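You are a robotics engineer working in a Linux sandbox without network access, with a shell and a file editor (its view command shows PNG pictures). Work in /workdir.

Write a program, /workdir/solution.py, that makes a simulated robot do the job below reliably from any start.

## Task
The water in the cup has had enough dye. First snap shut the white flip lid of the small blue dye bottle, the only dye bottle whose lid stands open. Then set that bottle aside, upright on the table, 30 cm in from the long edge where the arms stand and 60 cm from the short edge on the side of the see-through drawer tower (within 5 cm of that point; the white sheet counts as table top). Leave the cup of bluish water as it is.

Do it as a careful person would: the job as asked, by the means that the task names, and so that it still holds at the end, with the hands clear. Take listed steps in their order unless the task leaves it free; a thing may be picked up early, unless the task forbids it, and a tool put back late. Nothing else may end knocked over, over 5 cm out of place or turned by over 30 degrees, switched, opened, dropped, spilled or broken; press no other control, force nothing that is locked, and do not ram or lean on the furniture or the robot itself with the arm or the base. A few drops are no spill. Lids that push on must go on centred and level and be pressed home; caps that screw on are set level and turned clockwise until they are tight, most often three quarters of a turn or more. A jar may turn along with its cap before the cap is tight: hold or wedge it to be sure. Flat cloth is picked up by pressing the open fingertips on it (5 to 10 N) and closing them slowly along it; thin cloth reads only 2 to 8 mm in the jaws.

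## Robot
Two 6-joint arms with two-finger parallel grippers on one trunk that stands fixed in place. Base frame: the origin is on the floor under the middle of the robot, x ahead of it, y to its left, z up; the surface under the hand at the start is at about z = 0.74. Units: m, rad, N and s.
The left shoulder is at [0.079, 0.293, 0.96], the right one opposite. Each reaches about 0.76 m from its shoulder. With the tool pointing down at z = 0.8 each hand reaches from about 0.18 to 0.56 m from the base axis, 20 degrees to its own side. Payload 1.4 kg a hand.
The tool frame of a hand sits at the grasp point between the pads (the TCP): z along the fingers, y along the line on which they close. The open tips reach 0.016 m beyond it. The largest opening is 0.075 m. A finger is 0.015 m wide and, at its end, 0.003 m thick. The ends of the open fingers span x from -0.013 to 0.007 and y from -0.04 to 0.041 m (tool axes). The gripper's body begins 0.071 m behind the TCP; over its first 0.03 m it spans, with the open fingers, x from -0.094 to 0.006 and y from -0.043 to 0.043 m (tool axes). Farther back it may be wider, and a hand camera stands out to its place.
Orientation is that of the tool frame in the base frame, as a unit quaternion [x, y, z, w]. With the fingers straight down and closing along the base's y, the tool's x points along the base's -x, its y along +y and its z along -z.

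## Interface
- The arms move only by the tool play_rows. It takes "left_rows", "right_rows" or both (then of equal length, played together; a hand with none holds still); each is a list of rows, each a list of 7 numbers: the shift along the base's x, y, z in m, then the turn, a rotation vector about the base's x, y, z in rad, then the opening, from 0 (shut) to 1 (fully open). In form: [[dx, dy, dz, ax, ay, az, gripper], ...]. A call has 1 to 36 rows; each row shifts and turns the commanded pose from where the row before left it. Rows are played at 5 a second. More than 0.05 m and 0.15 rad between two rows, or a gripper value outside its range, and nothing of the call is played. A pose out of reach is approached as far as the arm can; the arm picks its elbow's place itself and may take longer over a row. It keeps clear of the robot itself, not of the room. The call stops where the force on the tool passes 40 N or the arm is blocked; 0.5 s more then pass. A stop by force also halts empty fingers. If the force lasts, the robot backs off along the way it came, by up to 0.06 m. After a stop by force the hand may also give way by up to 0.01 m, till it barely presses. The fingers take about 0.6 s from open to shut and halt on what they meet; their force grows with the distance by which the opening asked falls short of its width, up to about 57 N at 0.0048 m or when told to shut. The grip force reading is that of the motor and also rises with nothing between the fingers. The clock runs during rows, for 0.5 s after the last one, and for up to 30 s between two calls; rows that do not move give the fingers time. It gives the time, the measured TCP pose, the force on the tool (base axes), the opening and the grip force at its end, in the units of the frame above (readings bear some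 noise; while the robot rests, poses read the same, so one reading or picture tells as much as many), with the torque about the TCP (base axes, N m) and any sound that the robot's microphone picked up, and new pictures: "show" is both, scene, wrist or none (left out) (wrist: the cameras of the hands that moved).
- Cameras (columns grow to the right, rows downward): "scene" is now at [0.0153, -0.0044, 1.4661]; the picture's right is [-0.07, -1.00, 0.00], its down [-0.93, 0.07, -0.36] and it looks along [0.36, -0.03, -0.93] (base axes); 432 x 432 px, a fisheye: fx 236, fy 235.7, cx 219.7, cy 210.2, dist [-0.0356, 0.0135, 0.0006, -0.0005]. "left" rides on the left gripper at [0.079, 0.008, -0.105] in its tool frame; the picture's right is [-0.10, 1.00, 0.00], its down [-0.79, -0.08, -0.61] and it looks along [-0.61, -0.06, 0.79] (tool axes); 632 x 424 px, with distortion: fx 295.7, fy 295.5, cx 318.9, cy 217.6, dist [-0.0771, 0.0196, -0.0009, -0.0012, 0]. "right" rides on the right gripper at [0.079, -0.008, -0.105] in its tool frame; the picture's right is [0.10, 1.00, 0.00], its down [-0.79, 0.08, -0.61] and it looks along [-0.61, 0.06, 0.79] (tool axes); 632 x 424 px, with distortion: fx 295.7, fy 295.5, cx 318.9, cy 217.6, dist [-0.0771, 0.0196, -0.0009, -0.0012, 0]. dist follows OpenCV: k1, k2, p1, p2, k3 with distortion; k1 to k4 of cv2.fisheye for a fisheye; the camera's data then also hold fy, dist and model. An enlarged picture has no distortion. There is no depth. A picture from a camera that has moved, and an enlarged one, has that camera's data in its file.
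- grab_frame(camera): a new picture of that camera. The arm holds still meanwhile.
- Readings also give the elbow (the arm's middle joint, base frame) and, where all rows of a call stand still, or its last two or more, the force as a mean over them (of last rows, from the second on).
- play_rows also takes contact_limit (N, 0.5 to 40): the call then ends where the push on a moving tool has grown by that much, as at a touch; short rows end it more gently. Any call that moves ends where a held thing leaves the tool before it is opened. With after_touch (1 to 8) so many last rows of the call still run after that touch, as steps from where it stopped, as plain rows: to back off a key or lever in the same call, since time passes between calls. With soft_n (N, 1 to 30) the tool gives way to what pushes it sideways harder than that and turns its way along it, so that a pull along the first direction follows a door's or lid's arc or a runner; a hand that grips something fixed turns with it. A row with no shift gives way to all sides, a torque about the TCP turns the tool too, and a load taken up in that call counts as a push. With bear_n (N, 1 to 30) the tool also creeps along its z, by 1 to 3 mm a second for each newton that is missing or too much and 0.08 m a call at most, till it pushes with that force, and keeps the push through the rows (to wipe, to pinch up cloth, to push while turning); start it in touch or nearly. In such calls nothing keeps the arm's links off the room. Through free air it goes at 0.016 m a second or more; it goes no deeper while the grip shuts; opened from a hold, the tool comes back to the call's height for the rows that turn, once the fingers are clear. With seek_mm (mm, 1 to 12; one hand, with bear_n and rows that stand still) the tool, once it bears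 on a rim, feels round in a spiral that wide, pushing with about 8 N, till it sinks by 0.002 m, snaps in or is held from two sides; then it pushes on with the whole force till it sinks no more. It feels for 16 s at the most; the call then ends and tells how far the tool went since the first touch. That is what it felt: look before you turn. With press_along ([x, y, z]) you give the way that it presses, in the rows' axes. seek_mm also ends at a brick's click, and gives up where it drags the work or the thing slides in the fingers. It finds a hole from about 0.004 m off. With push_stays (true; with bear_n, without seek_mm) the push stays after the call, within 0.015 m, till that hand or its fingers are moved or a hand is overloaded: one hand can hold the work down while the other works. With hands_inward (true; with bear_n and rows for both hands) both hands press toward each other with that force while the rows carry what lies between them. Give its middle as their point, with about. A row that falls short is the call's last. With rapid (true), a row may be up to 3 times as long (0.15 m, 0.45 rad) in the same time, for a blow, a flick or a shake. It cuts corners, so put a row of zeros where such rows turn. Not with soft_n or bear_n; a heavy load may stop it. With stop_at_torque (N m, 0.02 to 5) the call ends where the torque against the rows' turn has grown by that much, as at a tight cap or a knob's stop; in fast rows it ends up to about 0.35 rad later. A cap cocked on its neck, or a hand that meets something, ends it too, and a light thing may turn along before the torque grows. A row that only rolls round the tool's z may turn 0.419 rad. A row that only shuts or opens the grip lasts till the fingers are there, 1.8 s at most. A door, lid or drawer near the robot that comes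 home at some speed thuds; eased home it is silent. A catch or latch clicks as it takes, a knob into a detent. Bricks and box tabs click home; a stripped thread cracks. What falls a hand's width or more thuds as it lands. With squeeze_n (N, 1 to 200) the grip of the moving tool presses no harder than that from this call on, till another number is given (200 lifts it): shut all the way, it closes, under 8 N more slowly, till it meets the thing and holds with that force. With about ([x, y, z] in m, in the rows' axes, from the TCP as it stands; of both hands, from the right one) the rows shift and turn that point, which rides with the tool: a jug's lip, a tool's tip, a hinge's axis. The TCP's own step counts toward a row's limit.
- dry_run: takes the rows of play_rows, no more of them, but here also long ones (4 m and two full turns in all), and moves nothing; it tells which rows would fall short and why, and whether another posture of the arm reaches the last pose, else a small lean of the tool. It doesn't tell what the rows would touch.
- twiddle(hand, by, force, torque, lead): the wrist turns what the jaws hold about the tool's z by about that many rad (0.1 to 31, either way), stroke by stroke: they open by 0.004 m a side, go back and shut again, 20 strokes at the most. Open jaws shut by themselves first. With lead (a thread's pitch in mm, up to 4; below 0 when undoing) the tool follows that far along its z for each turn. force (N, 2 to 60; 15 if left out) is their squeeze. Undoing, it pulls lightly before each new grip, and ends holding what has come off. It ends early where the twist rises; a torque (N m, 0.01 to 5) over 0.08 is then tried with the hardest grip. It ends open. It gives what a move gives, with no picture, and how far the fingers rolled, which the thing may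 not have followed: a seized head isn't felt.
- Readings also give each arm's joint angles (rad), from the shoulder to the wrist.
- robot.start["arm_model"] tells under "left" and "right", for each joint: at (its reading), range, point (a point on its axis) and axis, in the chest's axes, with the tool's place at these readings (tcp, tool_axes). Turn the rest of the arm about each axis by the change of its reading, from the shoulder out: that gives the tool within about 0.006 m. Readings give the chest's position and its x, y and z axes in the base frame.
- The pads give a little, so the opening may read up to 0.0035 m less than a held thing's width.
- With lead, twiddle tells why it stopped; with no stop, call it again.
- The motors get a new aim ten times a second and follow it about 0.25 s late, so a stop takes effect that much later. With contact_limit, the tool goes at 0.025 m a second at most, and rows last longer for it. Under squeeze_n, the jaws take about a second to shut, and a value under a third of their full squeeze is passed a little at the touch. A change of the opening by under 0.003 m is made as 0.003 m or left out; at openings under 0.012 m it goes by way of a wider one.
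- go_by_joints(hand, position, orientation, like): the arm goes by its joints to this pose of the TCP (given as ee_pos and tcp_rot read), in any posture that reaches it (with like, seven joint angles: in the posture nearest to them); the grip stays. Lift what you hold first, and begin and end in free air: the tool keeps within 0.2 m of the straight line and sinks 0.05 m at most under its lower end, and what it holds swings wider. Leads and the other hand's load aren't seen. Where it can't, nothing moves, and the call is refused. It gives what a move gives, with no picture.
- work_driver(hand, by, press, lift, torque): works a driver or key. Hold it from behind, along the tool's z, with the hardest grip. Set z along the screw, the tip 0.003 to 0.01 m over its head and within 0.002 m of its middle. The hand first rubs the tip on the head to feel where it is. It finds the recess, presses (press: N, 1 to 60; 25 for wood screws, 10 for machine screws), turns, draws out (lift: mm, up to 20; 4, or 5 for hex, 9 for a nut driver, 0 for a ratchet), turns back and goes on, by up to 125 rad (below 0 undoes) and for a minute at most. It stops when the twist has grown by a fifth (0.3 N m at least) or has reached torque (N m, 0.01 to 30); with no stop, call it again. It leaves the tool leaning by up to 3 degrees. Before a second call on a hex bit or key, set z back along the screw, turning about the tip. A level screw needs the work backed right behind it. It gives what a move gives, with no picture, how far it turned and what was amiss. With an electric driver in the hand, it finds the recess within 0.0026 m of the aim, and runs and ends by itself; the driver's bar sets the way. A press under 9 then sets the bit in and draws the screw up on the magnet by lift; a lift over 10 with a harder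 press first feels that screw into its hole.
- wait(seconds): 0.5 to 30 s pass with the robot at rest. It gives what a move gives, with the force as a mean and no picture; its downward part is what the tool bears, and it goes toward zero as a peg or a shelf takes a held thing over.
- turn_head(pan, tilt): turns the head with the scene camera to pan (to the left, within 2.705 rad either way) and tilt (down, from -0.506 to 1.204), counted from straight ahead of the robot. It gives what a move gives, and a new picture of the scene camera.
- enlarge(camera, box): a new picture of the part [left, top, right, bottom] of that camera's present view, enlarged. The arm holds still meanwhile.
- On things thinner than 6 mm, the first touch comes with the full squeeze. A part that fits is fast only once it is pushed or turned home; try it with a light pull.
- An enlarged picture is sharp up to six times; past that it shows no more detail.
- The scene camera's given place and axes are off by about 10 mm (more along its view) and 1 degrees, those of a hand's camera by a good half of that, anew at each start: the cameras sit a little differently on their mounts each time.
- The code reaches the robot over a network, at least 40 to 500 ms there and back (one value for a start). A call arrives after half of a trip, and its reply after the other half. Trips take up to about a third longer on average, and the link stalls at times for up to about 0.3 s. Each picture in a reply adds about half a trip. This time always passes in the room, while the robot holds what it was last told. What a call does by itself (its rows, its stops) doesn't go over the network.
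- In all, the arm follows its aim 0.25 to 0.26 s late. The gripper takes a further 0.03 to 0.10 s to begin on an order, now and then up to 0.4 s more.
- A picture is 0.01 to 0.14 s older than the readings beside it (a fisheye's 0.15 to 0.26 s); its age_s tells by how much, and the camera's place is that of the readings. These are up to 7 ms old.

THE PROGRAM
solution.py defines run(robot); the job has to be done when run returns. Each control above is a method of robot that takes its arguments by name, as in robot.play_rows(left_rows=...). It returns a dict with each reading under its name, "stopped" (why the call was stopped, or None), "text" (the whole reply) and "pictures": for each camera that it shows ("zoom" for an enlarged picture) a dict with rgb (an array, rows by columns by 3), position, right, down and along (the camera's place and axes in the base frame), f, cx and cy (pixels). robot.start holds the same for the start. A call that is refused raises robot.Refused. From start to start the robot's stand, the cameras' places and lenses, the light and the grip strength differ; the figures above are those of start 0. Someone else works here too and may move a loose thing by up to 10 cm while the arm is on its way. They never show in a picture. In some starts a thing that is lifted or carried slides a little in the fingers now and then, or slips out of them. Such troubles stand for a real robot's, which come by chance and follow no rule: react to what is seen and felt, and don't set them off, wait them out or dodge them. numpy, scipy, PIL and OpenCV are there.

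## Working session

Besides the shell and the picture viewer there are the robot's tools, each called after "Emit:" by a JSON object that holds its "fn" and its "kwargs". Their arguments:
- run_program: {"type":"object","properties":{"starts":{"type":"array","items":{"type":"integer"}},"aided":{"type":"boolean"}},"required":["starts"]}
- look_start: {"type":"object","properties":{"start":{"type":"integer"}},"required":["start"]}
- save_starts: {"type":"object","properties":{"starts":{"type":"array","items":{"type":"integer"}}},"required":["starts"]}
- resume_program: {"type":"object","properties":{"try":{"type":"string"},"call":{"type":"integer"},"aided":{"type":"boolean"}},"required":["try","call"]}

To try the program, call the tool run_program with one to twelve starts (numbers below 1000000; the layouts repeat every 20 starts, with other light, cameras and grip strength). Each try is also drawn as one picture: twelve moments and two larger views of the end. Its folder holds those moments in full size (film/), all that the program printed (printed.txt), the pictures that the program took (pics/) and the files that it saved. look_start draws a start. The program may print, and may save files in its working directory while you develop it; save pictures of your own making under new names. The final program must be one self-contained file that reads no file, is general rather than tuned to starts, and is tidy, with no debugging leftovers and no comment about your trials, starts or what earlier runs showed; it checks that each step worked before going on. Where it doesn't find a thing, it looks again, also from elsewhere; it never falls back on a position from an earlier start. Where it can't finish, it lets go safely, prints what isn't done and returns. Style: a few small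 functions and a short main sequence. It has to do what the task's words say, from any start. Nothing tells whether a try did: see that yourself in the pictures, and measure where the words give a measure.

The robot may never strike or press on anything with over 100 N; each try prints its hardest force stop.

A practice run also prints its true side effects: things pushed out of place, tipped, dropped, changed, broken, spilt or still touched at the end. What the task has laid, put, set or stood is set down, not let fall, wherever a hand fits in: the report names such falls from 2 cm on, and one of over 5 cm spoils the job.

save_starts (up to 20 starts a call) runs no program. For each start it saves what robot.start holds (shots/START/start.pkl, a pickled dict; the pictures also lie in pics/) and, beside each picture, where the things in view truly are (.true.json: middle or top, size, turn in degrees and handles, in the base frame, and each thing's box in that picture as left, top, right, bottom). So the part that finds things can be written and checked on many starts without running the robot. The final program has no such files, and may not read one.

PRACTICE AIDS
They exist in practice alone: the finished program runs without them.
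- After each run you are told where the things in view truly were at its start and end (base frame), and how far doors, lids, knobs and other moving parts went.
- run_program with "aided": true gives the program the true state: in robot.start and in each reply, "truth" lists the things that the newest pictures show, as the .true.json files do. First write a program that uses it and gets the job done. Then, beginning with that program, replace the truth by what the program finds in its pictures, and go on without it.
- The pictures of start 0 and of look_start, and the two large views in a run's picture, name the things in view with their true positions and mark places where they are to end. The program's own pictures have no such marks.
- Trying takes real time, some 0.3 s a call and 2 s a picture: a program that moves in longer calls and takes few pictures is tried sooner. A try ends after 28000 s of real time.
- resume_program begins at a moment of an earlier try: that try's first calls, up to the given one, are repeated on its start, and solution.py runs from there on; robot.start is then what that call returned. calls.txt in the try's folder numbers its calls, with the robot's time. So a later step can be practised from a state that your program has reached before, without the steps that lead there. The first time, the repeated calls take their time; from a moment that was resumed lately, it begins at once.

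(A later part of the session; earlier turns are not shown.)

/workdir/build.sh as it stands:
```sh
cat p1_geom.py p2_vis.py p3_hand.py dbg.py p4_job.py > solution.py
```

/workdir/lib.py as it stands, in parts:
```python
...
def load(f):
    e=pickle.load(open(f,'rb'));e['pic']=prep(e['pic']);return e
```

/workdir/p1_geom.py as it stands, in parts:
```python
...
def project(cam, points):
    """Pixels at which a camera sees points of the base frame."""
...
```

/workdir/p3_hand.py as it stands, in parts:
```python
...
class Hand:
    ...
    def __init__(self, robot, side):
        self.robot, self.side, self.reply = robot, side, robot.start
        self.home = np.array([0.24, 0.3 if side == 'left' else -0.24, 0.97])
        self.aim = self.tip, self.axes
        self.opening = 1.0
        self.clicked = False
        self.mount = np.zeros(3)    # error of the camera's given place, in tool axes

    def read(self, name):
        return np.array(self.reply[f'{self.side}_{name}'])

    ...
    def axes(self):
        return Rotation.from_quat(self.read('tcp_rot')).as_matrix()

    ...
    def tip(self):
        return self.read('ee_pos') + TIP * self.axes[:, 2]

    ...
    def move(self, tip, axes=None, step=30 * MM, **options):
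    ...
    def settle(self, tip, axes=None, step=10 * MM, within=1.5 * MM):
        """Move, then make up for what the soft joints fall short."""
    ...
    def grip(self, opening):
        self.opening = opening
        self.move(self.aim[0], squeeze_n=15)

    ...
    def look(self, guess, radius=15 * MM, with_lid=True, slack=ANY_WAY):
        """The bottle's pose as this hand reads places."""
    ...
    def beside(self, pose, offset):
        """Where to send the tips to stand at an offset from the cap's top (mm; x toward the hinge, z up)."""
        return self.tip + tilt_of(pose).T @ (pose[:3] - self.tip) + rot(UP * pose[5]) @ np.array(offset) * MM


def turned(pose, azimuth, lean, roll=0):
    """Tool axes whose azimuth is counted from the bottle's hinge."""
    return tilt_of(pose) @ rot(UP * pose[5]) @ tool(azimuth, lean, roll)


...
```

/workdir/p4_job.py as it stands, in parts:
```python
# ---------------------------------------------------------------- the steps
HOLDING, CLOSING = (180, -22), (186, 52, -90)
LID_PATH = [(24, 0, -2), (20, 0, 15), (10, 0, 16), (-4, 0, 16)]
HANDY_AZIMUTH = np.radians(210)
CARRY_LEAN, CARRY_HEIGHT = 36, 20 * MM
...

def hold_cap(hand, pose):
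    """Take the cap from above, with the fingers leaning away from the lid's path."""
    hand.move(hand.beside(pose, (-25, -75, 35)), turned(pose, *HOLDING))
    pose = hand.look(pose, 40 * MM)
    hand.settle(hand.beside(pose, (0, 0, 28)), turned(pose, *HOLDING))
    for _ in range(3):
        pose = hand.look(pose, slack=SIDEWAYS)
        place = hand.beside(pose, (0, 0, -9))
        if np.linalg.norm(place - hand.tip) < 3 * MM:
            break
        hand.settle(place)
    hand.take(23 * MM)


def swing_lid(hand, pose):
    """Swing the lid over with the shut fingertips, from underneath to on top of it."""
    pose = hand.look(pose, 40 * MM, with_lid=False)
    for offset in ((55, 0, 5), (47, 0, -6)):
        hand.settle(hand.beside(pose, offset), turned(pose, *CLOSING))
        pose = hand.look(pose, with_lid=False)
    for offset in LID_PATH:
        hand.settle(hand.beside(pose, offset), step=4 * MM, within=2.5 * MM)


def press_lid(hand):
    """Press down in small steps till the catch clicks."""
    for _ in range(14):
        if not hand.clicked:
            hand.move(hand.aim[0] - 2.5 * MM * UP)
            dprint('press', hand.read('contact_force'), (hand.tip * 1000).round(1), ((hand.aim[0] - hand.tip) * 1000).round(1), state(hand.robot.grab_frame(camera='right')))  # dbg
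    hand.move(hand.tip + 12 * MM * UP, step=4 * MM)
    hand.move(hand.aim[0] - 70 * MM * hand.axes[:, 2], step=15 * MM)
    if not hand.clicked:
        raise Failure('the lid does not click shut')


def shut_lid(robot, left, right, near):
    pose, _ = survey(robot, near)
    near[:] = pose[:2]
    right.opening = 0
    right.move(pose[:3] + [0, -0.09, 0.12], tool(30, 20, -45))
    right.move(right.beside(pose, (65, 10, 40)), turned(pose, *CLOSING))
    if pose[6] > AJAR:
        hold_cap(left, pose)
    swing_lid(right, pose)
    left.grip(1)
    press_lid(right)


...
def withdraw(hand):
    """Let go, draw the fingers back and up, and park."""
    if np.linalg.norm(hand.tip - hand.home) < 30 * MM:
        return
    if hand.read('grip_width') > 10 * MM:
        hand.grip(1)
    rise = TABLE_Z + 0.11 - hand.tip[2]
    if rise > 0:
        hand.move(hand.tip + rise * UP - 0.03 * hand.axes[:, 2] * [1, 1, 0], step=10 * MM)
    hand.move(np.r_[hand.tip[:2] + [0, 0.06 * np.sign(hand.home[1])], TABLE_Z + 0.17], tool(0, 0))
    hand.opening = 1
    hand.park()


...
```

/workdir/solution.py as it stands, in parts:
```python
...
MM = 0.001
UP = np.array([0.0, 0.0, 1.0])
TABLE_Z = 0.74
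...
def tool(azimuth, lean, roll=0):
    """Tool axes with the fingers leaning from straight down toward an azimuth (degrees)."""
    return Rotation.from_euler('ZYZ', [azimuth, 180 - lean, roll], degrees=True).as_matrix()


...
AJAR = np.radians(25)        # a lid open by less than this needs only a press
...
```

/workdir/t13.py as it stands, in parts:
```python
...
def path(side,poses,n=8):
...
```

```bash
cd /workdir && python3 - <<'EOF'
import re
s=open('p4_job.py').read()
s=s.replace("""HOLDING, CLOSING = (180, -22), (186, 52, -90)
LID_PATH = [(24, 0, -2), (20, 0, 15), (10, 0, 16), (-4, 0, 16)]
""","""LID_PATH = [(24, 0, -2), (20, 0, 15), (10, 0, 16), (3, 0, 16)]
""")
s=s.replace('''def hold_cap(hand, pose):
    """Take the cap from above, with the fingers leaning away from the lid's path."""
    hand.move(hand.beside(pose, (-25, -75, 35)), turned(pose, *HOLDING))
    pose = hand.look(pose, 40 * MM)
    hand.settle(hand.beside(pose, (0, 0, 28)), turned(pose, *HOLDING))
''','''def holding(pose):
    """Tool axes that take the cap from above, leaning away from the lid's path."""
    return turned(pose, 180, np.interp(pose[0], [0.28, 0.44], [-34, -14]))


def closing(pose):
    """Tool axes that reach under the open lid, clear of the holding hand."""
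    return turned(pose, 205, np.interp(pose[0], [0.28, 0.44], [40, 60]), 90)


def hold_cap(hand, pose):
    hand.move(hand.beside(pose, (-25, -75, 35)), holding(pose))
    pose = hand.look(pose, 40 * MM)
    hand.settle(hand.beside(pose, (0, 0, 28)), holding(pose))
''')
s=s.replace("hand.settle(hand.beside(pose, offset), turned(pose, *CLOSING))","hand.settle(hand.beside(pose, offset), closing(pose))")
s=s.replace("""        hand.settle(hand.beside(pose, offset), step=4 * MM, within=2.5 * MM)


def press_lid(hand):
    \"\"\"Press down in small steps till the catch clicks.\"\"\"
""","""        hand.settle(hand.beside(pose, offset), step=4 * MM, within=2.5 * MM)
    return pose


def press_lid(hand, pose):
    \"\"\"Press down in small steps till the catch clicks.\"\"\"
    pose = hand.look(pose, with_lid=False)
    hand.settle(hand.beside(pose, (-4, 0, 16)), step=4 * MM, within=2.5 * MM)
""")
s=s.replace("""    right.move(pose[:3] + [0, -0.09, 0.12], tool(30, 20, -45))
    right.move(right.beside(pose, (65, 10, 40)), turned(pose, *CLOSING))
    if pose[6] > AJAR:
        hold_cap(left, pose)
    swing_lid(right, pose)
    left.grip(1)
    press_lid(right)
""","""    right.move(right.ready, tool(0, 10))
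    right.move(right.beside(pose, (60, 15, 40)), closing(pose))
    if pose[6] > AJAR:
        hold_cap(left, pose)
    pose = swing_lid(right, pose)
    withdraw(left)
    press_lid(right, pose)
""")
s=s.replace("""    hand.move(hand.aim[0] - 70 * MM * hand.axes[:, 2], step=15 * MM)
""","")
s=s.replace("""        hand.move(hand.tip + rise * UP - 0.03 * hand.axes[:, 2] * [1, 1, 0], step=10 * MM)
    hand.move(np.r_[hand.tip[:2] + [0, 0.06 * np.sign(hand.home[1])], TABLE_Z + 0.17], tool(0, 0))
""","""        hand.move(hand.tip - rise * hand.axes[:, 2] / hand.axes[2, 2] * [-0.6, -0.6, -1], step=10 * MM)
    hand.move(hand.ready, tool(0, 10))
""")
s=s.replace("hand.tip - rise * hand.axes[:, 2] / hand.axes[2, 2] * [-0.6, -0.6, -1]","hand.tip + rise * (UP - hand.axes[:, 2] * [1, 1, 0])")
open('p4_job.py','w').write(s)
h=open('p3_hand.py').read()
h=h.replace("""        self.aim = self.tip, self.axes
        self.opening""","""        self.ready = np.array([0.34, 0.22 if side == 'left' else -0.1, 0.93])
        self.aim = self.tip, self.axes
        self.opening""")
open('p3_hand.py','w').write(h)
EOF
sh build.sh; python3 -c "import ast;ast.parse(open('/workdir/solution.py').read())"; sed -n '/^def withdraw/,/^def attempt/p' p4_job.py
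```

```text
def withdraw(hand):
    """Let go, draw the fingers back and up, and park."""
    if np.linalg.norm(hand.tip - hand.home) < 30 * MM:
        return
    if hand.read('grip_width') > 10 * MM:
        hand.grip(1)
    rise = TABLE_Z + 0.11 - hand.tip[2]
    if rise > 0:
        hand.move(hand.tip + rise * (UP - hand.axes[:, 2] * [1, 1, 0]), step=10 * MM)
    hand.move(hand.ready, tool(0, 10))
    hand.opening = 1
    hand.park()


def attempt(step, robot, left, right, near):
```

Emit:
{"fn": "run_program", "kwargs": {"starts": [0,1,2,3,4,6], "aided": true}}

```text
start 0: the program ran to its end; ended at 152 s after 99 calls; force stops 0; side effects: none; picture: runs/017_start0/film.png
truly, at the start (base frame, m): blue dye lid middle [0.3, 0.049, 0.816], turned to 150.0 degrees (shut 0.0, open 165.0); blue dye bottle middle [0.322, 0.06, 0.775], turned 118.0 degrees; table middle top [0.54, 0.145, 0.74], turned 90.0 degrees; bottle cap middle [0.322, 0.06, 0.805], turned 118.0 degrees; plastic cup middle [0.411, 0.128, 0.764], turned 90.0 degrees; small measuring spoon middle [0.368, 0.241, 0.745], turned 58.0 degrees; poster board middle [0.436, 0.144, 0.74], its own corners [[0.614, -0.135, 0.74], [0.614, 0.423, 0.74], [0.259, 0.424, 0.74], [0.258, -0.134, 0.74]], 100% lying open; rose scent vial middle [0.302, -0.006, 0.768], turned 115.0 degrees; big measuring spoon middle [0.445, 0.232, 0.751], turned 12.0 degrees; vial cap middle [0.325, -0.3, 0.746], turned 90.0 degrees; stir stick middle [0.66, 0.04, 0.741], turned -110.0 degrees; citric acid tub lid middle [0.302, -0.445, 0.824], turned 100.0 degrees; spare cup middle [0.72, 0.16, 0.763], turned 90.0 degrees; citric acid tub middle [0.302, -0.445, 0.784], turned 100.0 degrees; spare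 cup middle [0.735, 0.26, 0.763], turned 90.0 degrees
truly, at the end (base frame, m): blue dye lid middle [0.545, 0.003, 0.816], turned to -0.0 degrees (shut 0.0, open 165.0); blue dye bottle middle [0.545, 0.002, 0.775], turned 124.0 degrees; table middle top [0.54, 0.145, 0.74], turned 90.0 degrees; vial cap middle [0.325, -0.3, 0.746], turned 90.0 degrees; citric acid tub lid middle [0.302, -0.445, 0.824], turned 100.0 degrees; red dye lid middle [0.3, 0.505, 0.815], turned to -0.0 degrees (shut 0.0, open 165.0); small measuring spoon middle [0.368, 0.241, 0.745], turned 58.0 degrees; citric acid tub middle [0.302, -0.445, 0.784], turned 100.0 degrees; red dye bottle middle [0.3, 0.505, 0.774], turned 78.0 degrees; plastic cup middle [0.41, 0.13, 0.764], turned 85.0 degrees; rose scent vial middle [0.302, -0.006, 0.768], turned 115.0 degrees; big measuring spoon middle [0.445, 0.232, 0.751], turned 12.0 degrees; yellow dye bottle middle [0.308, 0.557, 0.774], turned 87.0 degrees; poster board middle [0.436, 0.145, 0.74], its own corners [[0.614, -0.135, 0.74], [0.614, 0.423, 0.74], [0.259, 0.424, 0.74], [0.258, -0.134, 0.74]], 100% lying open; baking soda tub lid middle [0.308, -0.555, 0.824], turned 110.0 degrees; glass mixing bowl middle [0.465, -0.435, 0.783], turned 90.0 degrees
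truly, parts that move: blue dye lid turns from 0 (shut) to 165 (open) degrees: 150 at the start, -0 to 150 on the way, -0 at the end; red dye lid turns from 0 (shut) to 165 (open) degrees: -0 at the start, -0 to -0 on the way, -0 at the end; yellow dye lid turns from 0 (shut) to 165 (open) degrees: -0 at the start, -0 to -0 on the way, -0 at the end; green dye lid turns from 0 (shut) to 165 (open) degrees: -0 at the start, -0 to -0 on the way, -0 at the end; lamp button slides from 0 (shut) to 2 (open) mm: -0 at the start, -0 to -0 on the way, -0 at the end; lamp head turns from 0 (shut) to 45 (open) degrees: 0.2 at the start, 0.2 to 0.2 on the way, 0.2 at the end

start 1: the program ran to its end; ended at 176 s after 92 calls; force stops 0; side effects: none; picture: runs/017_start1/film.png
truly, at the start (base frame, m): blue dye lid middle [0.3, -0.001, 0.816], turned to 150.0 degrees (shut 0.0, open 165.0); blue dye bottle middle [0.322, 0.01, 0.775], turned 118.0 degrees; table middle top [0.54, 0.095, 0.74], turned 90.0 degrees; bottle cap middle [0.322, 0.01, 0.805], turned 118.0 degrees; plastic cup middle [0.411, 0.078, 0.764], turned 90.0 degrees; small measuring spoon middle [0.368, 0.191, 0.745], turned 58.0 degrees; rose scent vial middle [0.302, -0.056, 0.768], turned 115.0 degrees; poster board middle [0.436, 0.094, 0.74], its own corners [[0.614, -0.185, 0.74], [0.614, 0.373, 0.74], [0.259, 0.374, 0.74], [0.258, -0.184, 0.74]], 100% lying open; big measuring spoon middle [0.445, 0.182, 0.751], turned 12.0 degrees; lamp head middle [0.496, 0.38, 1.025], turned to 0.2 degrees (shut 0.0, open 45.0); vial cap middle [0.325, -0.35, 0.746], turned 90.0 degrees; red dye bottle middle [0.3, 0.455, 0.774], turned 78.0 degrees; stir stick middle [0.66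, -0.01, 0.741], turned -110.0 degrees; citric acid tub lid middle [0.302, -0.495, 0.824], turned 100.0 degrees; citric acid tub middle [0.302, -0.495, 0.784], turned 100.0 degrees; spare cup middle [0.72, 0.11, 0.763], turned 90.0 degrees
truly, at the end (base frame, m): blue dye lid middle [0.551, -0.043, 0.816], turned to -0.0 degrees (shut 0.0, open 165.0); blue dye bottle middle [0.55, -0.043, 0.775], turned 126.0 degrees; table middle top [0.54, 0.095, 0.74], turned 90.0 degrees; red dye lid middle [0.3, 0.455, 0.815], turned to -0.0 degrees (shut 0.0, open 165.0); red dye bottle middle [0.3, 0.455, 0.774], turned 78.0 degrees; vial cap middle [0.325, -0.35, 0.746], turned 90.0 degrees; yellow dye lid middle [0.308, 0.507, 0.815], turned to -0.0 degrees (shut 0.0, open 165.0); small measuring spoon middle [0.368, 0.191, 0.745], turned 58.0 degrees; rose scent vial middle [0.302, -0.056, 0.768], turned 115.0 degrees; yellow dye bottle middle [0.308, 0.507, 0.774], turned 87.0 degrees; citric acid tub lid middle [0.302, -0.495, 0.824], turned 100.0 degrees; citric acid tub middle [0.302, -0.495, 0.784], turned 100.0 degrees; green dye bottle middle [0.3, 0.559, 0.774], turned 96.0 degrees; big measuring spoon middle [0.445, 0.182, 0.751], turned 12.0 degrees; plastic cup middle [0.412, 0.078, 0.764], turned 97.0 degrees; poster board middle [0.436, 0.094, 0.74], its own corners [[0.614, -0.185, 0.74], [0.614, 0.373, 0.74], [0.259, 0.374, 0.74], [0.258, -0.184, 0.74]], 100% lying open
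truly, parts that move: blue dye lid turns from 0 (shut) to 165 (open) degrees: 150 at the start, -0 to 150 on the way, -0 at the end; lamp head turns from 0 (shut) to 45 (open) degrees: 0.2 at the start, 0.2 to 0.2 on the way, 0.2 at the end; lamp button slides from 0 (shut) to 2 (open) mm: -0 at the start, -0 to -0 on the way, -0 at the end; red dye lid turns from 0 (shut) to 165 (open) degrees: -0 at the start, -0 to -0 on the way, -0 at the end; yellow dye lid turns from 0 (shut) to 165 (open) degrees: -0 at the start, -0 to -0 on the way, -0 at the end; green dye lid turns from 0 (shut) to 165 (open) degrees: -0 at the start, -0 to -0 on the way, -0 at the end

start 2: the program ran to its end; ended at 185 s after 97 calls; force stops 0; side effects: none; picture: runs/017_start2/film.png
truly, at the start (base frame, m): blue dye lid middle [0.35, 0.049, 0.816], turned to 150.0 degrees (shut 0.0, open 165.0); blue dye bottle middle [0.372, 0.06, 0.775], turned 118.0 degrees; table middle top [0.59, 0.145, 0.74], turned 90.0 degrees; bottle cap middle [0.372, 0.06, 0.805], turned 118.0 degrees; small measuring spoon middle [0.418, 0.241, 0.745], turned 58.0 degrees; plastic cup middle [0.461, 0.128, 0.764], turned 90.0 degrees; rose scent vial middle [0.352, -0.006, 0.768], turned 115.0 degrees; poster board middle [0.486, 0.144, 0.74], its own corners [[0.664, -0.135, 0.74], [0.664, 0.423, 0.74], [0.309, 0.424, 0.74], [0.308, -0.134, 0.74]], 100% lying open; big measuring spoon middle [0.495, 0.232, 0.751], turned 12.0 degrees; vial cap middle [0.375, -0.3, 0.746], turned 90.0 degrees; lamp head middle [0.546, 0.43, 1.025], turned to 0.2 degrees (shut 0.0, open 45.0); red dye bottle middle [0.35, 0.505, 0.774], turned 78.0 degrees; citric acid tub lid middle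 [0.352, -0.445, 0.824], turned 100.0 degrees; citric acid tub middle [0.352, -0.445, 0.784], turned 100.0 degrees; glass mixing bowl middle [0.515, -0.435, 0.783], turned 90.0 degrees; stir stick middle [0.71, 0.04, 0.741], turned -110.0 degrees
truly, at the end (base frame, m): blue dye lid middle [0.59, -0.029, 0.816], turned to -0.0 degrees (shut 0.0, open 165.0); blue dye bottle middle [0.589, -0.029, 0.775], turned 126.0 degrees; table middle top [0.59, 0.145, 0.74], turned 90.0 degrees; vial cap middle [0.375, -0.3, 0.746], turned 90.0 degrees; citric acid tub lid middle [0.352, -0.445, 0.824], turned 100.0 degrees; small measuring spoon middle [0.418, 0.241, 0.745], turned 58.0 degrees; citric acid tub middle [0.352, -0.445, 0.784], turned 100.0 degrees; lamp head middle [0.546, 0.43, 1.025], turned to 0.2 degrees (shut 0.0, open 45.0); rose scent vial middle [0.352, -0.006, 0.768], turned 115.0 degrees; yellow dye bottle middle [0.358, 0.557, 0.774], turned 87.0 degrees; plastic cup middle [0.461, 0.128, 0.764], turned 90.0 degrees; big measuring spoon middle [0.495, 0.232, 0.751], turned 12.0 degrees; green dye lid middle [0.35, 0.609, 0.815], turned to -0.0 degrees (shut 0.0, open 165.0); baking soda tub lid middle [0.358, -0.555, 0.824], turned 110.0 degrees; poster board middle [0.486, 0.144, 0.74], its own corners [[0.664, -0.135, 0.74], [0.664, 0.423, 0.74], [0.309, 0.424, 0.74], [0.308, -0.134, 0.74]], 100% lying open; glass mixing bowl middle [0.515, -0.435, 0.783], turned 90.0 degrees
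truly, parts that move: blue dye lid turns from 0 (shut) to 165 (open) degrees: 150 at the start, -0 to 150 on the way, -0 at the end; lamp head turns from 0 (shut) to 45 (open) degrees: 0.2 at the start, 0.2 to 0.2 on the way, 0.2 at the end; red dye lid turns from 0 (shut) to 165 (open) degrees: -0 at the start, -0 to -0 on the way, -0 at the end; yellow dye lid turns from 0 (shut) to 165 (open) degrees: -0 at the start, -0 to -0 on the way, -0 at the end; green dye lid turns from 0 (shut) to 165 (open) degrees: -0 at the start, -0 to -0 on the way, -0 at the end

start 3: the program ran to its end; ended at 151 s after 92 calls; force stops 0; side effects: none; picture: runs/017_start3/film.png
truly, at the start (base frame, m): blue dye lid middle [0.3, 0.049, 0.816], turned to 150.0 degrees (shut 0.0, open 165.0); blue dye bottle middle [0.322, 0.06, 0.775], turned 118.0 degrees; table middle top [0.54, 0.145, 0.74], turned 90.0 degrees; bottle cap middle [0.322, 0.06, 0.805], turned 118.0 degrees; plastic cup middle [0.411, 0.128, 0.764], turned 90.0 degrees; small measuring spoon middle [0.368, 0.241, 0.745], turned 58.0 degrees; poster board middle [0.436, 0.144, 0.74], its own corners [[0.614, -0.135, 0.74], [0.614, 0.423, 0.74], [0.259, 0.424, 0.74], [0.258, -0.134, 0.74]], 100% lying open; big measuring spoon middle [0.445, 0.232, 0.751], turned 12.0 degrees; rose scent vial middle [0.302, -0.006, 0.768], turned 115.0 degrees; vial cap middle [0.325, -0.3, 0.746], turned 90.0 degrees; citric acid tub lid middle [0.302, -0.445, 0.824], turned 100.0 degrees; citric acid tub middle [0.302, -0.445, 0.784], turned 100.0 degrees; stir stick middle [0.66, 0.04, 0.741], turned -110.0 degrees; spare cup middle [0.72, 0.16, 0.763], turned 90.0 degrees; glass mixing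 bowl middle [0.465, -0.435, 0.783], turned 90.0 degrees; spare cup middle [0.735, 0.26, 0.763], turned 90.0 degrees
truly, at the end (base frame, m): blue dye lid middle [0.546, -0.025, 0.816], turned to -0.0 degrees (shut 0.0, open 165.0); blue dye bottle middle [0.546, -0.026, 0.775], turned 115.0 degrees; table middle top [0.54, 0.145, 0.74], turned 90.0 degrees; vial cap middle [0.325, -0.3, 0.746], turned 90.0 degrees; citric acid tub lid middle [0.302, -0.445, 0.824], turned 100.0 degrees; red dye lid middle [0.3, 0.505, 0.815], turned to -0.0 degrees (shut 0.0, open 165.0); small measuring spoon middle [0.368, 0.241, 0.745], turned 58.0 degrees; citric acid tub middle [0.302, -0.445, 0.784], turned 100.0 degrees; red dye bottle middle [0.3, 0.505, 0.774], turned 78.0 degrees; rose scent vial middle [0.302, -0.006, 0.768], turned 115.0 degrees; big measuring spoon middle [0.445, 0.232, 0.751], turned 12.0 degrees; yellow dye bottle middle [0.308, 0.557, 0.774], turned 87.0 degrees; plastic cup middle [0.407, 0.107, 0.764], turned 100.0 degrees; poster board middle [0.436, 0.145, 0.74], its own corners [[0.614, -0.135, 0.74], [0.614, 0.423, 0.74], [0.259, 0.424, 0.74], [0.258, -0.134, 0.74]], 100% lying open; baking soda tub lid middle [0.308, -0.555, 0.824], turned 110.0 degrees; glass mixing bowl middle [0.465, -0.435, 0.783], turned 90.0 degrees
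truly, parts that move: blue dye lid turns from 0 (shut) to 165 (open) degrees: 150 at the start, -0 to 150 on the way, -0 at the end; red dye lid turns from 0 (shut) to 165 (open) degrees: -0 at the start, -0 to -0 on the way, -0 at the end; lamp head turns from 0 (shut) to 45 (open) degrees: 0.2 at the start, 0.2 to 0.2 on the way, 0.2 at the end; yellow dye lid turns from 0 (shut) to 165 (open) degrees: -0 at the start, -0 to -0 on the way, -0 at the end; green dye lid turns from 0 (shut) to 165 (open) degrees: -0 at the start, -0 to -0 on the way, -0 at the end

start 4: the program ran to its end; ended at 145 s after 92 calls; force stops 0; side effects: none; picture: runs/017_start4/film.png
truly, at the start (base frame, m): blue dye lid middle [0.3, -0.001, 0.816], turned to 150.0 degrees (shut 0.0, open 165.0); blue dye bottle middle [0.322, 0.01, 0.775], turned 118.0 degrees; table middle top [0.54, 0.095, 0.74], turned 90.0 degrees; bottle cap middle [0.322, 0.01, 0.805], turned 118.0 degrees; plastic cup middle [0.411, 0.078, 0.764], turned 90.0 degrees; small measuring spoon middle [0.368, 0.191, 0.745], turned 58.0 degrees; rose scent vial middle [0.302, -0.055, 0.768], turned 115.0 degrees; poster board middle [0.436, 0.095, 0.74], its own corners [[0.614, -0.184, 0.74], [0.614, 0.373, 0.74], [0.259, 0.374, 0.74], [0.258, -0.184, 0.74]], 100% lying open; big measuring spoon middle [0.445, 0.182, 0.751], turned 12.0 degrees; vial cap middle [0.325, -0.35, 0.746], turned 90.0 degrees; lamp head middle [0.496, 0.38, 1.025], turned to 0.2 degrees (shut 0.0, open 45.0); citric acid tub lid middle [0.302, -0.495, 0.824], turned 100.0 degrees; stir stick middle [0.66, -0.01, 0.741], turned -110.0 degrees; citric acid tub middle [0.302, -0.495, 0.784], turned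 100.0 degrees; glass mixing bowl middle [0.465, -0.485, 0.783], turned 90.0 degrees; spare cup middle [0.72, 0.11, 0.763], turned 90.0 degrees
truly, at the end (base frame, m): blue dye lid middle [0.548, -0.056, 0.816], turned to -0.0 degrees (shut 0.0, open 165.0); blue dye bottle middle [0.548, -0.057, 0.775], turned 136.0 degrees; table middle top [0.54, 0.095, 0.74], turned 90.0 degrees; red dye lid middle [0.3, 0.455, 0.815], turned to -0.0 degrees (shut 0.0, open 165.0); lamp head middle [0.496, 0.38, 1.025], turned to 0.2 degrees (shut 0.0, open 45.0); red dye bottle middle [0.3, 0.455, 0.774], turned 78.0 degrees; vial cap middle [0.325, -0.35, 0.746], turned 90.0 degrees; yellow dye lid middle [0.308, 0.507, 0.815], turned to -0.0 degrees (shut 0.0, open 165.0); small measuring spoon middle [0.368, 0.191, 0.745], turned 58.0 degrees; rose scent vial middle [0.302, -0.055, 0.768], turned 115.0 degrees; citric acid tub lid middle [0.302, -0.495, 0.824], turned 100.0 degrees; yellow dye bottle middle [0.308, 0.507, 0.774], turned 87.0 degrees; citric acid tub middle [0.302, -0.495, 0.784], turned 100.0 degrees; big measuring spoon middle [0.445, 0.182, 0.751], turned 12.0 degrees; green dye bottle middle [0.3, 0.559, 0.774], turned 96.0 degrees; plastic cup middle [0.411, 0.079, 0.764], turned 90.0 degrees
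truly, parts that move: blue dye lid turns from 0 (shut) to 165 (open) degrees: 150 at the start, -0 to 150 on the way, -0 at the end; lamp head turns from 0 (shut) to 45 (open) degrees: 0.2 at the start, 0.2 to 0.2 on the way, 0.2 at the end; red dye lid turns from 0 (shut) to 165 (open) degrees: -0 at the start, -0 to -0 on the way, -0 at the end; yellow dye lid turns from 0 (shut) to 165 (open) degrees: -0 at the start, -0 to -0 on the way, -0 at the end; green dye lid turns from 0 (shut) to 165 (open) degrees: -0 at the start, -0 to -0 on the way, -0 at the end

start 6: the program ran to its end; ended at 186 s after 100 calls; force stops 0; side effects: none; picture: runs/017_start6/film.png
truly, at the start (base frame, m): blue dye lid middle [0.3, -0.001, 0.816], turned to 150.0 degrees (shut 0.0, open 165.0); blue dye bottle middle [0.322, 0.01, 0.775], turned 118.0 degrees; table middle top [0.54, 0.095, 0.74], turned 90.0 degrees; bottle cap middle [0.322, 0.01, 0.805], turned 118.0 degrees; plastic cup middle [0.411, 0.078, 0.764], turned 90.0 degrees; rose scent vial middle [0.302, -0.056, 0.768], turned 115.0 degrees; small measuring spoon middle [0.368, 0.191, 0.745], turned 58.0 degrees; poster board middle [0.436, 0.094, 0.74], its own corners [[0.614, -0.185, 0.74], [0.614, 0.373, 0.74], [0.259, 0.374, 0.74], [0.258, -0.184, 0.74]], 100% lying open; vial cap middle [0.325, -0.35, 0.746], turned 90.0 degrees; big measuring spoon middle [0.445, 0.182, 0.751], turned 12.0 degrees; citric acid tub lid middle [0.302, -0.495, 0.824], turned 100.0 degrees; lamp head middle [0.496, 0.38, 1.025], turned to 0.2 degrees (shut 0.0, open 45.0); citric acid tub middle [0.302, -0.495, 0.784], turned 100.0 degrees; glass mixing bowl middle [0.465, -0.485, 0.783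], turned 90.0 degrees; stir stick middle [0.66, -0.01, 0.741], turned -110.0 degrees; spare cup middle [0.72, 0.11, 0.763], turned 90.0 degrees
truly, at the end (base frame, m): blue dye lid middle [0.544, -0.055, 0.816], turned to -0.0 degrees (shut 0.0, open 165.0); blue dye bottle middle [0.544, -0.055, 0.775], turned 120.0 degrees; table middle top [0.54, 0.095, 0.74], turned 90.0 degrees; red dye lid middle [0.3, 0.455, 0.815], turned to -0.0 degrees (shut 0.0, open 165.0); lamp head middle [0.496, 0.38, 1.025], turned to 0.2 degrees (shut 0.0, open 45.0); vial cap middle [0.325, -0.35, 0.746], turned 90.0 degrees; red dye bottle middle [0.3, 0.455, 0.774], turned 78.0 degrees; yellow dye lid middle [0.308, 0.507, 0.815], turned to -0.0 degrees (shut 0.0, open 165.0); small measuring spoon middle [0.368, 0.191, 0.745], turned 58.0 degrees; rose scent vial middle [0.302, -0.056, 0.768], turned 115.0 degrees; citric acid tub lid middle [0.302, -0.495, 0.824], turned 100.0 degrees; yellow dye bottle middle [0.308, 0.507, 0.774], turned 87.0 degrees; citric acid tub middle [0.302, -0.495, 0.784], turned 100.0 degrees; big measuring spoon middle [0.445, 0.182, 0.751], turned 12.0 degrees; green dye bottle middle [0.3, 0.559, 0.774], turned 96.0 degrees; plastic cup middle [0.413, 0.077, 0.764], turned 106.0 degrees
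truly, parts that move: blue dye lid turns from 0 (shut) to 165 (open) degrees: 150 at the start, -0 to 150.1 on the way, -0 at the end; lamp head turns from 0 (shut) to 45 (open) degrees: 0.2 at the start, 0.2 to 0.2 on the way, 0.2 at the end; red dye lid turns from 0 (shut) to 165 (open) degrees: -0 at the start, -0 to -0 on the way, -0 at the end; yellow dye lid turns from 0 (shut) to 165 (open) degrees: -0 at the start, -0 to -0 on the way, -0 at the end; green dye lid turns from 0 (shut) to 165 (open) degrees: -0 at the start, -0 to -0 on the way, -0 at the end
```

```bash
cd /workdir && for s in 3 6 0; do echo == $s; cat runs/017_start$s/dbg.txt | cut -c1-200 | grep -v -e blueness -e shut/open; done
```

```text
== 3
calib left [-0.   6.6 -7.1] 0.56
calib right [ 7.1  3.5 -6.8] 0.55
0 scene  at [323.  48. 815.] [ -1.  -0. 208. 152.] 0.66 
table 0.73 0.46 -0.5 0.246 -0.608
1 left [-25.3 -69.3  32.2] at [325.  55. 818.] [ -3.   0. 212. 149.] 0.73 (150.0, ([0.322, 0.06, 0.775], 0, 118.0), ([0.411, 0.128], 90.0))
2 left [-5.9  1.7 25. ] at [319.  54. 817.] [ -3.   0. 212. 149.] 0.74 (150.0, ([0.322, 0.06, 0.775], 0, 118.0), ([0.411, 0.128], 90.0))
3 left [-0.4  0.  -8.6] at [319.  56. 817.] [ -3.   0. 212. 149.] 0.7 (150.0, ([0.322, 0.06, 0.775], 0, 118.0), ([0.411, 0.128], 90.0))
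4 right [65.7 30.5 42.4] at [322.  65. 812.] [  1.   2. 208. 152.] 0.71 (150.0, ([0.322, 0.06, 0.775], 1, 118.0), ([0.411, 0.128], 90.0))
5 right [53.4 -0.6  6.2] at [323.  64. 812.] [  1.   2. 208. 152.] 0.66 (150.0, ([0.322, 0.06, 0.775], 1, 118.0), ([0.411, 0.128], 90.0))
6 right [46.6 -0.9 -5.3] at [324.  62. 812.] [  1.   2. 208. 152.] 0.57 (150.0, ([0.322, 0.06, 0.775], 0, 118.0), ([0.411, 0.129], 90.0))
7 right [ 3.3  0.7 16.5] at [324.  63. 813.] [  2.   2. 208. 152.] 0.61 (32.4, ([0.322, 0.06, 0.775], 0, 117.0), ([0.411, 0.123], 99.0))
press [-3.1 -1.   0.6] [326.6  63.3 828.5] [ 1.1  0.7 -1.9] (20.2, ([0.322, 0.06, 0.775], 0, 120.0), ([0.411, 0.123], 99.0))
  >> right 80.7 {'heard': 'click'} None
press [-0.9 -1.8  2.6] [326.6  63.4 825.8] [ 1.1  0.6 -1.7] (-0.0, ([0.321, 0.06, 0.775], 0, 121.0), ([0.411, 0.123], 99.0))
8 scene  at [330.  49. 799.] [ -1.   1. 210.   2.] 0.64 
table 0.73 0.39 -0.5 0.249 -0.635
way [219. -89.  -0.]
9 right [69.4 27.5 59.1] at [318.  63. 812.] [  1.   3. 210.   2.] 0.65 (-0.0, ([0.321, 0.06, 0.775], 0, 121.0), ([0.411, 0.123], 99.0))
10 right [31.9  4.6  3.5] at [323.  63. 811.] [  1.   3. 210.   3.] 0.66 (-0.0, ([0.321, 0.06, 0.775], 0, 121.0), ([0.411, 0.123], 99.0))
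11 right [ -4.7  -0.2 -46.3] at [324.  62. 812.] [  1.   3. 210.   3.] 0.57 (-0.0, ([0.321, 0.06, 0.775], 0, 121.0), ([0.411, 0.123], 99.0))
12 right [ -7.4  -1.  -45.7] at [324.  61. 812.] [  1.   3. 210.   3.] 0.66 (-0.0, ([0.322, 0.06, 0.775], 0, 120.0), ([0.411, 0.124], 99.0))
13 right [ -7.9  -1.3 -46.4] at [542. -28. 833.] [  1.   2. 210.   3.] 0.6 (-0.0, ([0.539, -0.027, 0.795], 0, 120.0), ([0.412, 0.123], 107.0))
down -0.0 [ -6.4  -3.7 -15. ]
14 scene  at [549. -42. 818.] [ -0.   1. 210.  -1.] 0.71 
table 0.73 0.38 -0.5 0.243 -0.617
way [-6. 20. -0.]
== 6
calib left [ 9.7 -0.7 -7.9] 0.61
calib right [-17.6   7.1  13.4] 0.69
0 scene  at [335. -13. 822.] [ -1.  -0. 208. 153.] 0.69 
table 0.67 0.42 0.0 0.258 -0.668
1 left [-33.9 -48.4  41.8] at [316.  11. 802.] [  3.  -2. 205. 150.] 0.55 (150.0, ([0.322, 0.01, 0.775], 0, 118.0), ([0.411, 0.078], 90.0))
2 left [ 1.2 -1.5 31.4] at [318.   9. 802.] [  3.  -2. 206. 150.] 0.49 (150.0, ([0.322, 0.01, 0.775], 0, 118.0), ([0.411, 0.078], 90.0))
3 left [  0.2   0.5 -10.2] at [317.   7. 802.] [  3.  -2. 206. 150.] 0.45 (150.0, ([0.322, 0.01, 0.775], 0, 118.0), ([0.411, 0.078], 90.0))
4 right [60.4 47.9 38.5] at [323.  15. 814.] [ -1.   0. 208. 153.] 0.69 (150.0, ([0.322, 0.011, 0.775], 1, 118.0), ([0.411, 0.078], 92.0))
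5 right [53.1  0.4  4.6] at [322.  15. 815.] [  0.   0. 208. 153.] 0.67 (150.0, ([0.321, 0.011, 0.775], 1, 118.0), ([0.411, 0.078], 100.0))
6 right [45.8 -0.5 -6.1] at [322.  14. 815.] [  0.   0. 208. 153.] 0.57 (150.1, ([0.321, 0.011, 0.775], 1, 118.0), ([0.411, 0.078], 106.0))
7 right [ 8.1 -0.8 17.5] at [325.  15. 813.] [  1.   1. 208. 153.] 0.62 (38.6, ([0.322, 0.011, 0.775], 0, 117.0), ([0.411, 0.078], 105.0))
press [-2.  -1.3  1.6] [326.9  14.6 827.2] [ 1.5  1.6 -0.2] (6.9, ([0.322, 0.011, 0.775], 0, 121.0), ([0.412, 0.078], 106.0))
  >> right 99.2 {'heard': 'click'} None
press [-0.8 -1.5  0.9] [326.7  14.9 824.8] [ 1.7  1.3 -0.3] (-0.0, ([0.322, 0.011, 0.775], 0, 121.0), ([0.412, 0.078], 106.0))
8 scene  at [341. -12. 811.] [ -1.   1. 210.   1.] 0.7 
table 0.68 0.37 0.0 0.261 -0.68
way [220. -68.  -0.]
9 right [68.2 35.2 57.8] at [323.  15. 817.] [  1.   0. 210.   1.] 0.71 (-0.0, ([0.322, 0.011, 0.775], 0, 121.0), ([0.412, 0.078], 106.0))
10 right [34.8  5.3  3.7] at [324.  18. 814.] [ -0.   1. 210. -10.] 0.67 (-0.0, ([0.322, 0.011, 0.775], 0, 121.0), ([0.412, 0.078], 106.0))
11 right [ -9.8  -1.3 -48.8] at [319.  13. 816.] [  1.  -1. 210.  -6.] 0.61 (-0.0, ([0.322, 0.011, 0.775], 0, 121.0), ([0.412, 0.078], 106.0))
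12 right [ -4.1   1.1 -47.4] at [318.  14. 816.] [  1.  -1. 210.  -7.] 0.58 (-0.0, ([0.322, 0.011, 0.775], 0, 121.0), ([0.412, 0.078], 106.0))
13 right [ -2.   -0.7 -46.7] at [322.  13. 816.] [  1.   0. 210.   2.] 0.62 (-0.0, ([0.323, 0.009, 0.775], 0, 121.0), ([0.412, 0.077], 106.0))
14 right [ -2.4  -0.7 -46.4] at [541. -54. 834.] [ -0.   1. 210.   4.] 0.64 (-0.0, ([0.54, -0.056, 0.795], 1, 121.0), ([0.413, 0.077], 106.0))
down -2.0 [-0.7 -2.2 -7. ]
15 scene  at [557. -79. 830.] [ -0.   0. 210.  -1.] 0.75 
table 0.67 0.39 0.0 0.255 -0.662
way [-2. 17. -0.]
== 0
calib left [ 2.  -0.1 -5.4] 0.68
calib right [ 10.9   5.7 -10.5] 0.49
calib right [ 10.8   5.4 -11.6] 0.46
0 scene  at [329.  57. 817.] [ -1.   1. 208. 153.] 0.63 
table 0.69 0.29 0.0 0.249 -0.59
1 left [-35.4 -76.4  38.4] at [322.  54. 810.] [ -1.  -2. 208. 150.] 0.68 (150.0, ([0.322, 0.06, 0.775], 0, 118.0), ([0.411, 0.128], 90.0))
2 left [-3.  -2.2 25.8] at [319.  51. 810.] [ -1.  -2. 209. 150.] 0.67 (150.0, ([0.322, 0.06, 0.775], 0, 118.0), ([0.411, 0.128], 90.0))
3 left [-0.2  0.1 -8.1] at [318.  52. 809.] [ -1.  -2. 209. 150.] 0.61 (150.0, ([0.322, 0.06, 0.775], 0, 118.0), ([0.411, 0.128], 90.0))
4 right [56.9 27.9 29.8] at [320.  69. 827.] [  2.   0. 208. 153.] 0.68 (150.0, ([0.322, 0.06, 0.775], 1, 118.0), ([0.411, 0.128], 90.0))
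5 right [52.6  0.9  5.4] at [317.  67. 826.] [  3.   0. 208. 153.] 0.66 (150.0, ([0.322, 0.06, 0.775], 1, 118.0), ([0.411, 0.128], 90.0))
6 right [48.1 -1.4 -6.2] at [319.  66. 826.] [  3.   0. 208. 153.] 0.58 (150.0, ([0.322, 0.06, 0.775], 1, 118.0), ([0.411, 0.128], 90.0))
7 right [ 4.5  1.3 18.4] at [319.  68. 824.] [  3.   1. 208. 153.] 0.62 (35.8, ([0.322, 0.06, 0.775], 0, 118.0), ([0.411, 0.128], 90.0))
  >> right 80.9 {'heard': 'click'} None
press [-1.5 -2.3  1.3] [321.8  68.5 836.6] [ 1.8  0.1 -1.7] (-0.0, ([0.325, 0.06, 0.775], 0, 131.0), ([0.409, 0.129], 90.0))
8 scene  at [341.  58. 800.] [ -1.   2. 210.   3.] 0.61 
table 0.69 0.43 0.0 0.258 -0.608
way [217. -66.  -0.]
9 right [61.6 30.5 52. ] at [323.  73. 824.] [  4.  -0. 210.   1.] 0.66 (-0.0, ([0.325, 0.06, 0.775], 0, 131.0), ([0.41, 0.13], 85.0))
10 right [28.9  9.   2.7] at [320.  72. 822.] [  3.   0. 210.   3.] 0.65 (-0.0, ([0.325, 0.06, 0.775], 0, 131.0), ([0.41, 0.13], 85.0))
11 right [ -6.7  -1.3 -49.1] at [318.  67. 821.] [  4.  -1. 210.   4.] 0.59 (-0.0, ([0.325, 0.06, 0.775], 0, 131.0), ([0.41, 0.13], 85.0))
12 right [ -6.1  -1.5 -49.8] at [319.  67. 822.] [  5.  -1. 210.   0.] 0.65 (-0.0, ([0.326, 0.06, 0.775], 0, 131.0), ([0.41, 0.13], 85.0))
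13 right [ -6.2  -1.5 -49.8] at [535.   2. 841.] [  4.  -0. 210.   0.] 0.63 (-0.0, ([0.537, -0.002, 0.795], 1, 131.0), ([0.41, 0.13], 85.0))
down 0.0 [ -5.8  -5.6 -15. ]
14 scene  at [558.  -1. 815.] [ -1.   2. 210.  -0.] 0.66 
table 0.69 0.38 0.0 0.252 -0.593
way [-6.  8. -0.]
```

View /workdir/runs/017_start3/film.png

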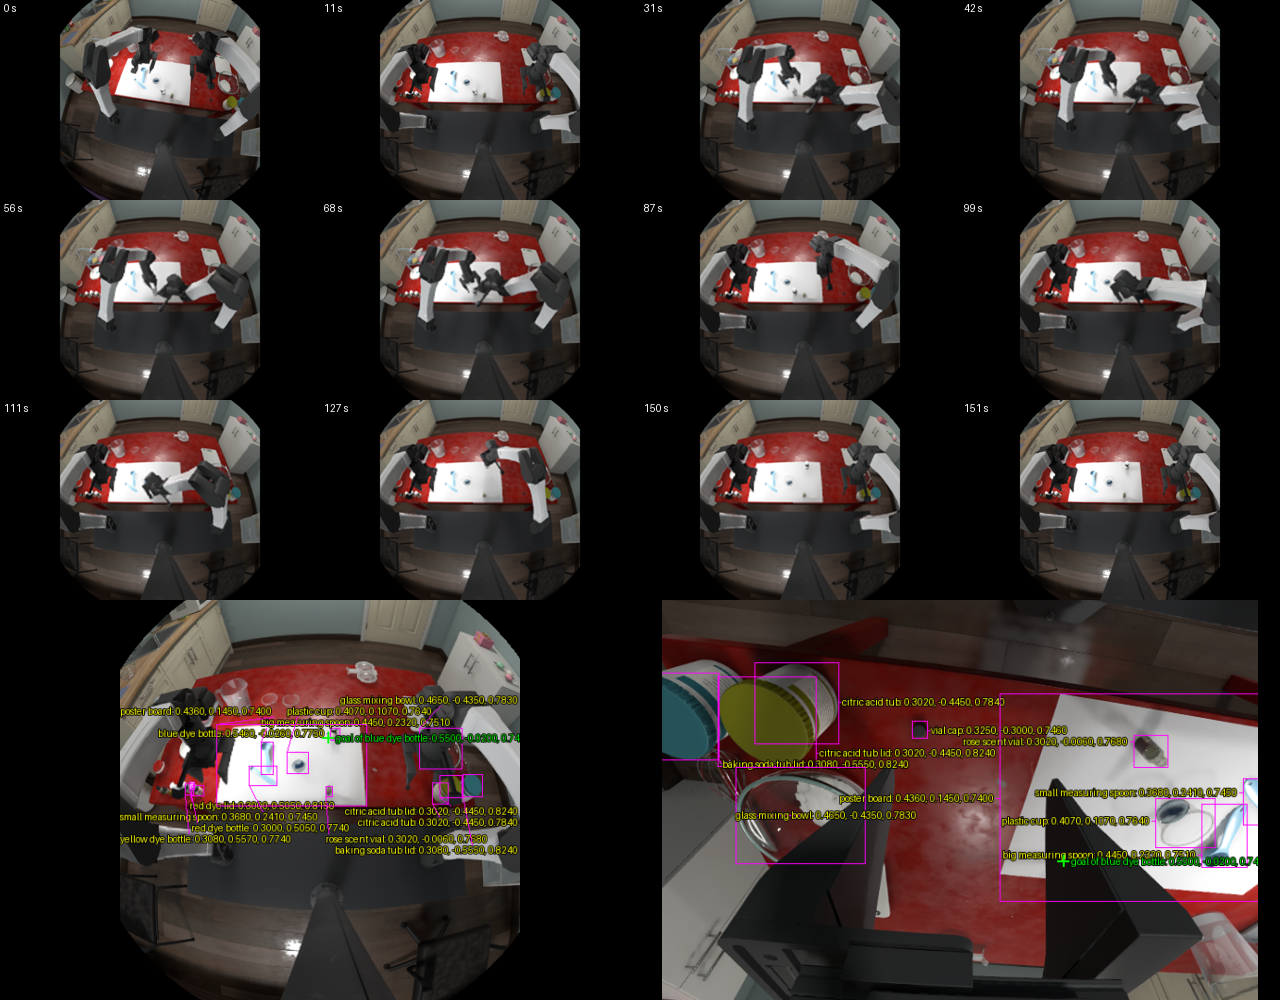

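```bash
cd /workdir && cat lib.py && cat > t14.py <<'EOF'
import glob,pickle
exec(open('lib.py').read())
ims=[]
for d in ['017_start0','017_start1','017_start3','015_start8','015_start11','017_start6']:
    e=pickle.load(open(f'runs/{d}/look000.pkl','rb'));cam=e['view']
    ahead, leftward = np.arange(1.0,0.1, -2 * MM), np.arange(1.05, -0.85, -2 * MM)
    grid = np.stack([*np.meshgrid(ahead, leftward, indexing='ij'), np.full((len(ahead), len(leftward)), 0.74)], -1)
    uv=project(cam,grid).astype(np.float32)
    im=cv2.remap(cam['rgb'],uv[...,0],uv[...,1],cv2.INTER_CUBIC)
    s=int(d.split('start')[1]);cx,cy={0:(.54,.145),3:(.54,.145),1:(.54,.095),6:(.54,.095)}.get(s,(.59,.145))
    p=lambda x,y:(int((1.05-y)/.002),int((1-x)/.002))
    cv2.rectangle(im,p(cx-.29,cy-.765),p(cx+.29,cy+.765),(0,255,0),1)
    ims.append(im)
cv2.imwrite('view/a.png',np.vstack([np.hstack(ims[i:i+2]) for i in (0,2,4)])[...,::-1])
EOF
python3 t14.py
```

```text
exec(open('p1_geom.py').read()+open('p2_vis.py').read()+open('p3_hand.py').read()+open('dbg.py').read()+open('p4_job.py').read())
import time,glob
from sheet import sheet
dprint=print
def prep(c):
    c=dict(c);c['grey']=cv2.GaussianBlur(np.log(c['rgb'][..., :2].mean(2).astype(np.float32) + 25), (0, 0), 0.8);return c
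def load(f):
    e=pickle.load(open(f,'rb'));e['pic']=prep(e['pic']);return e
```

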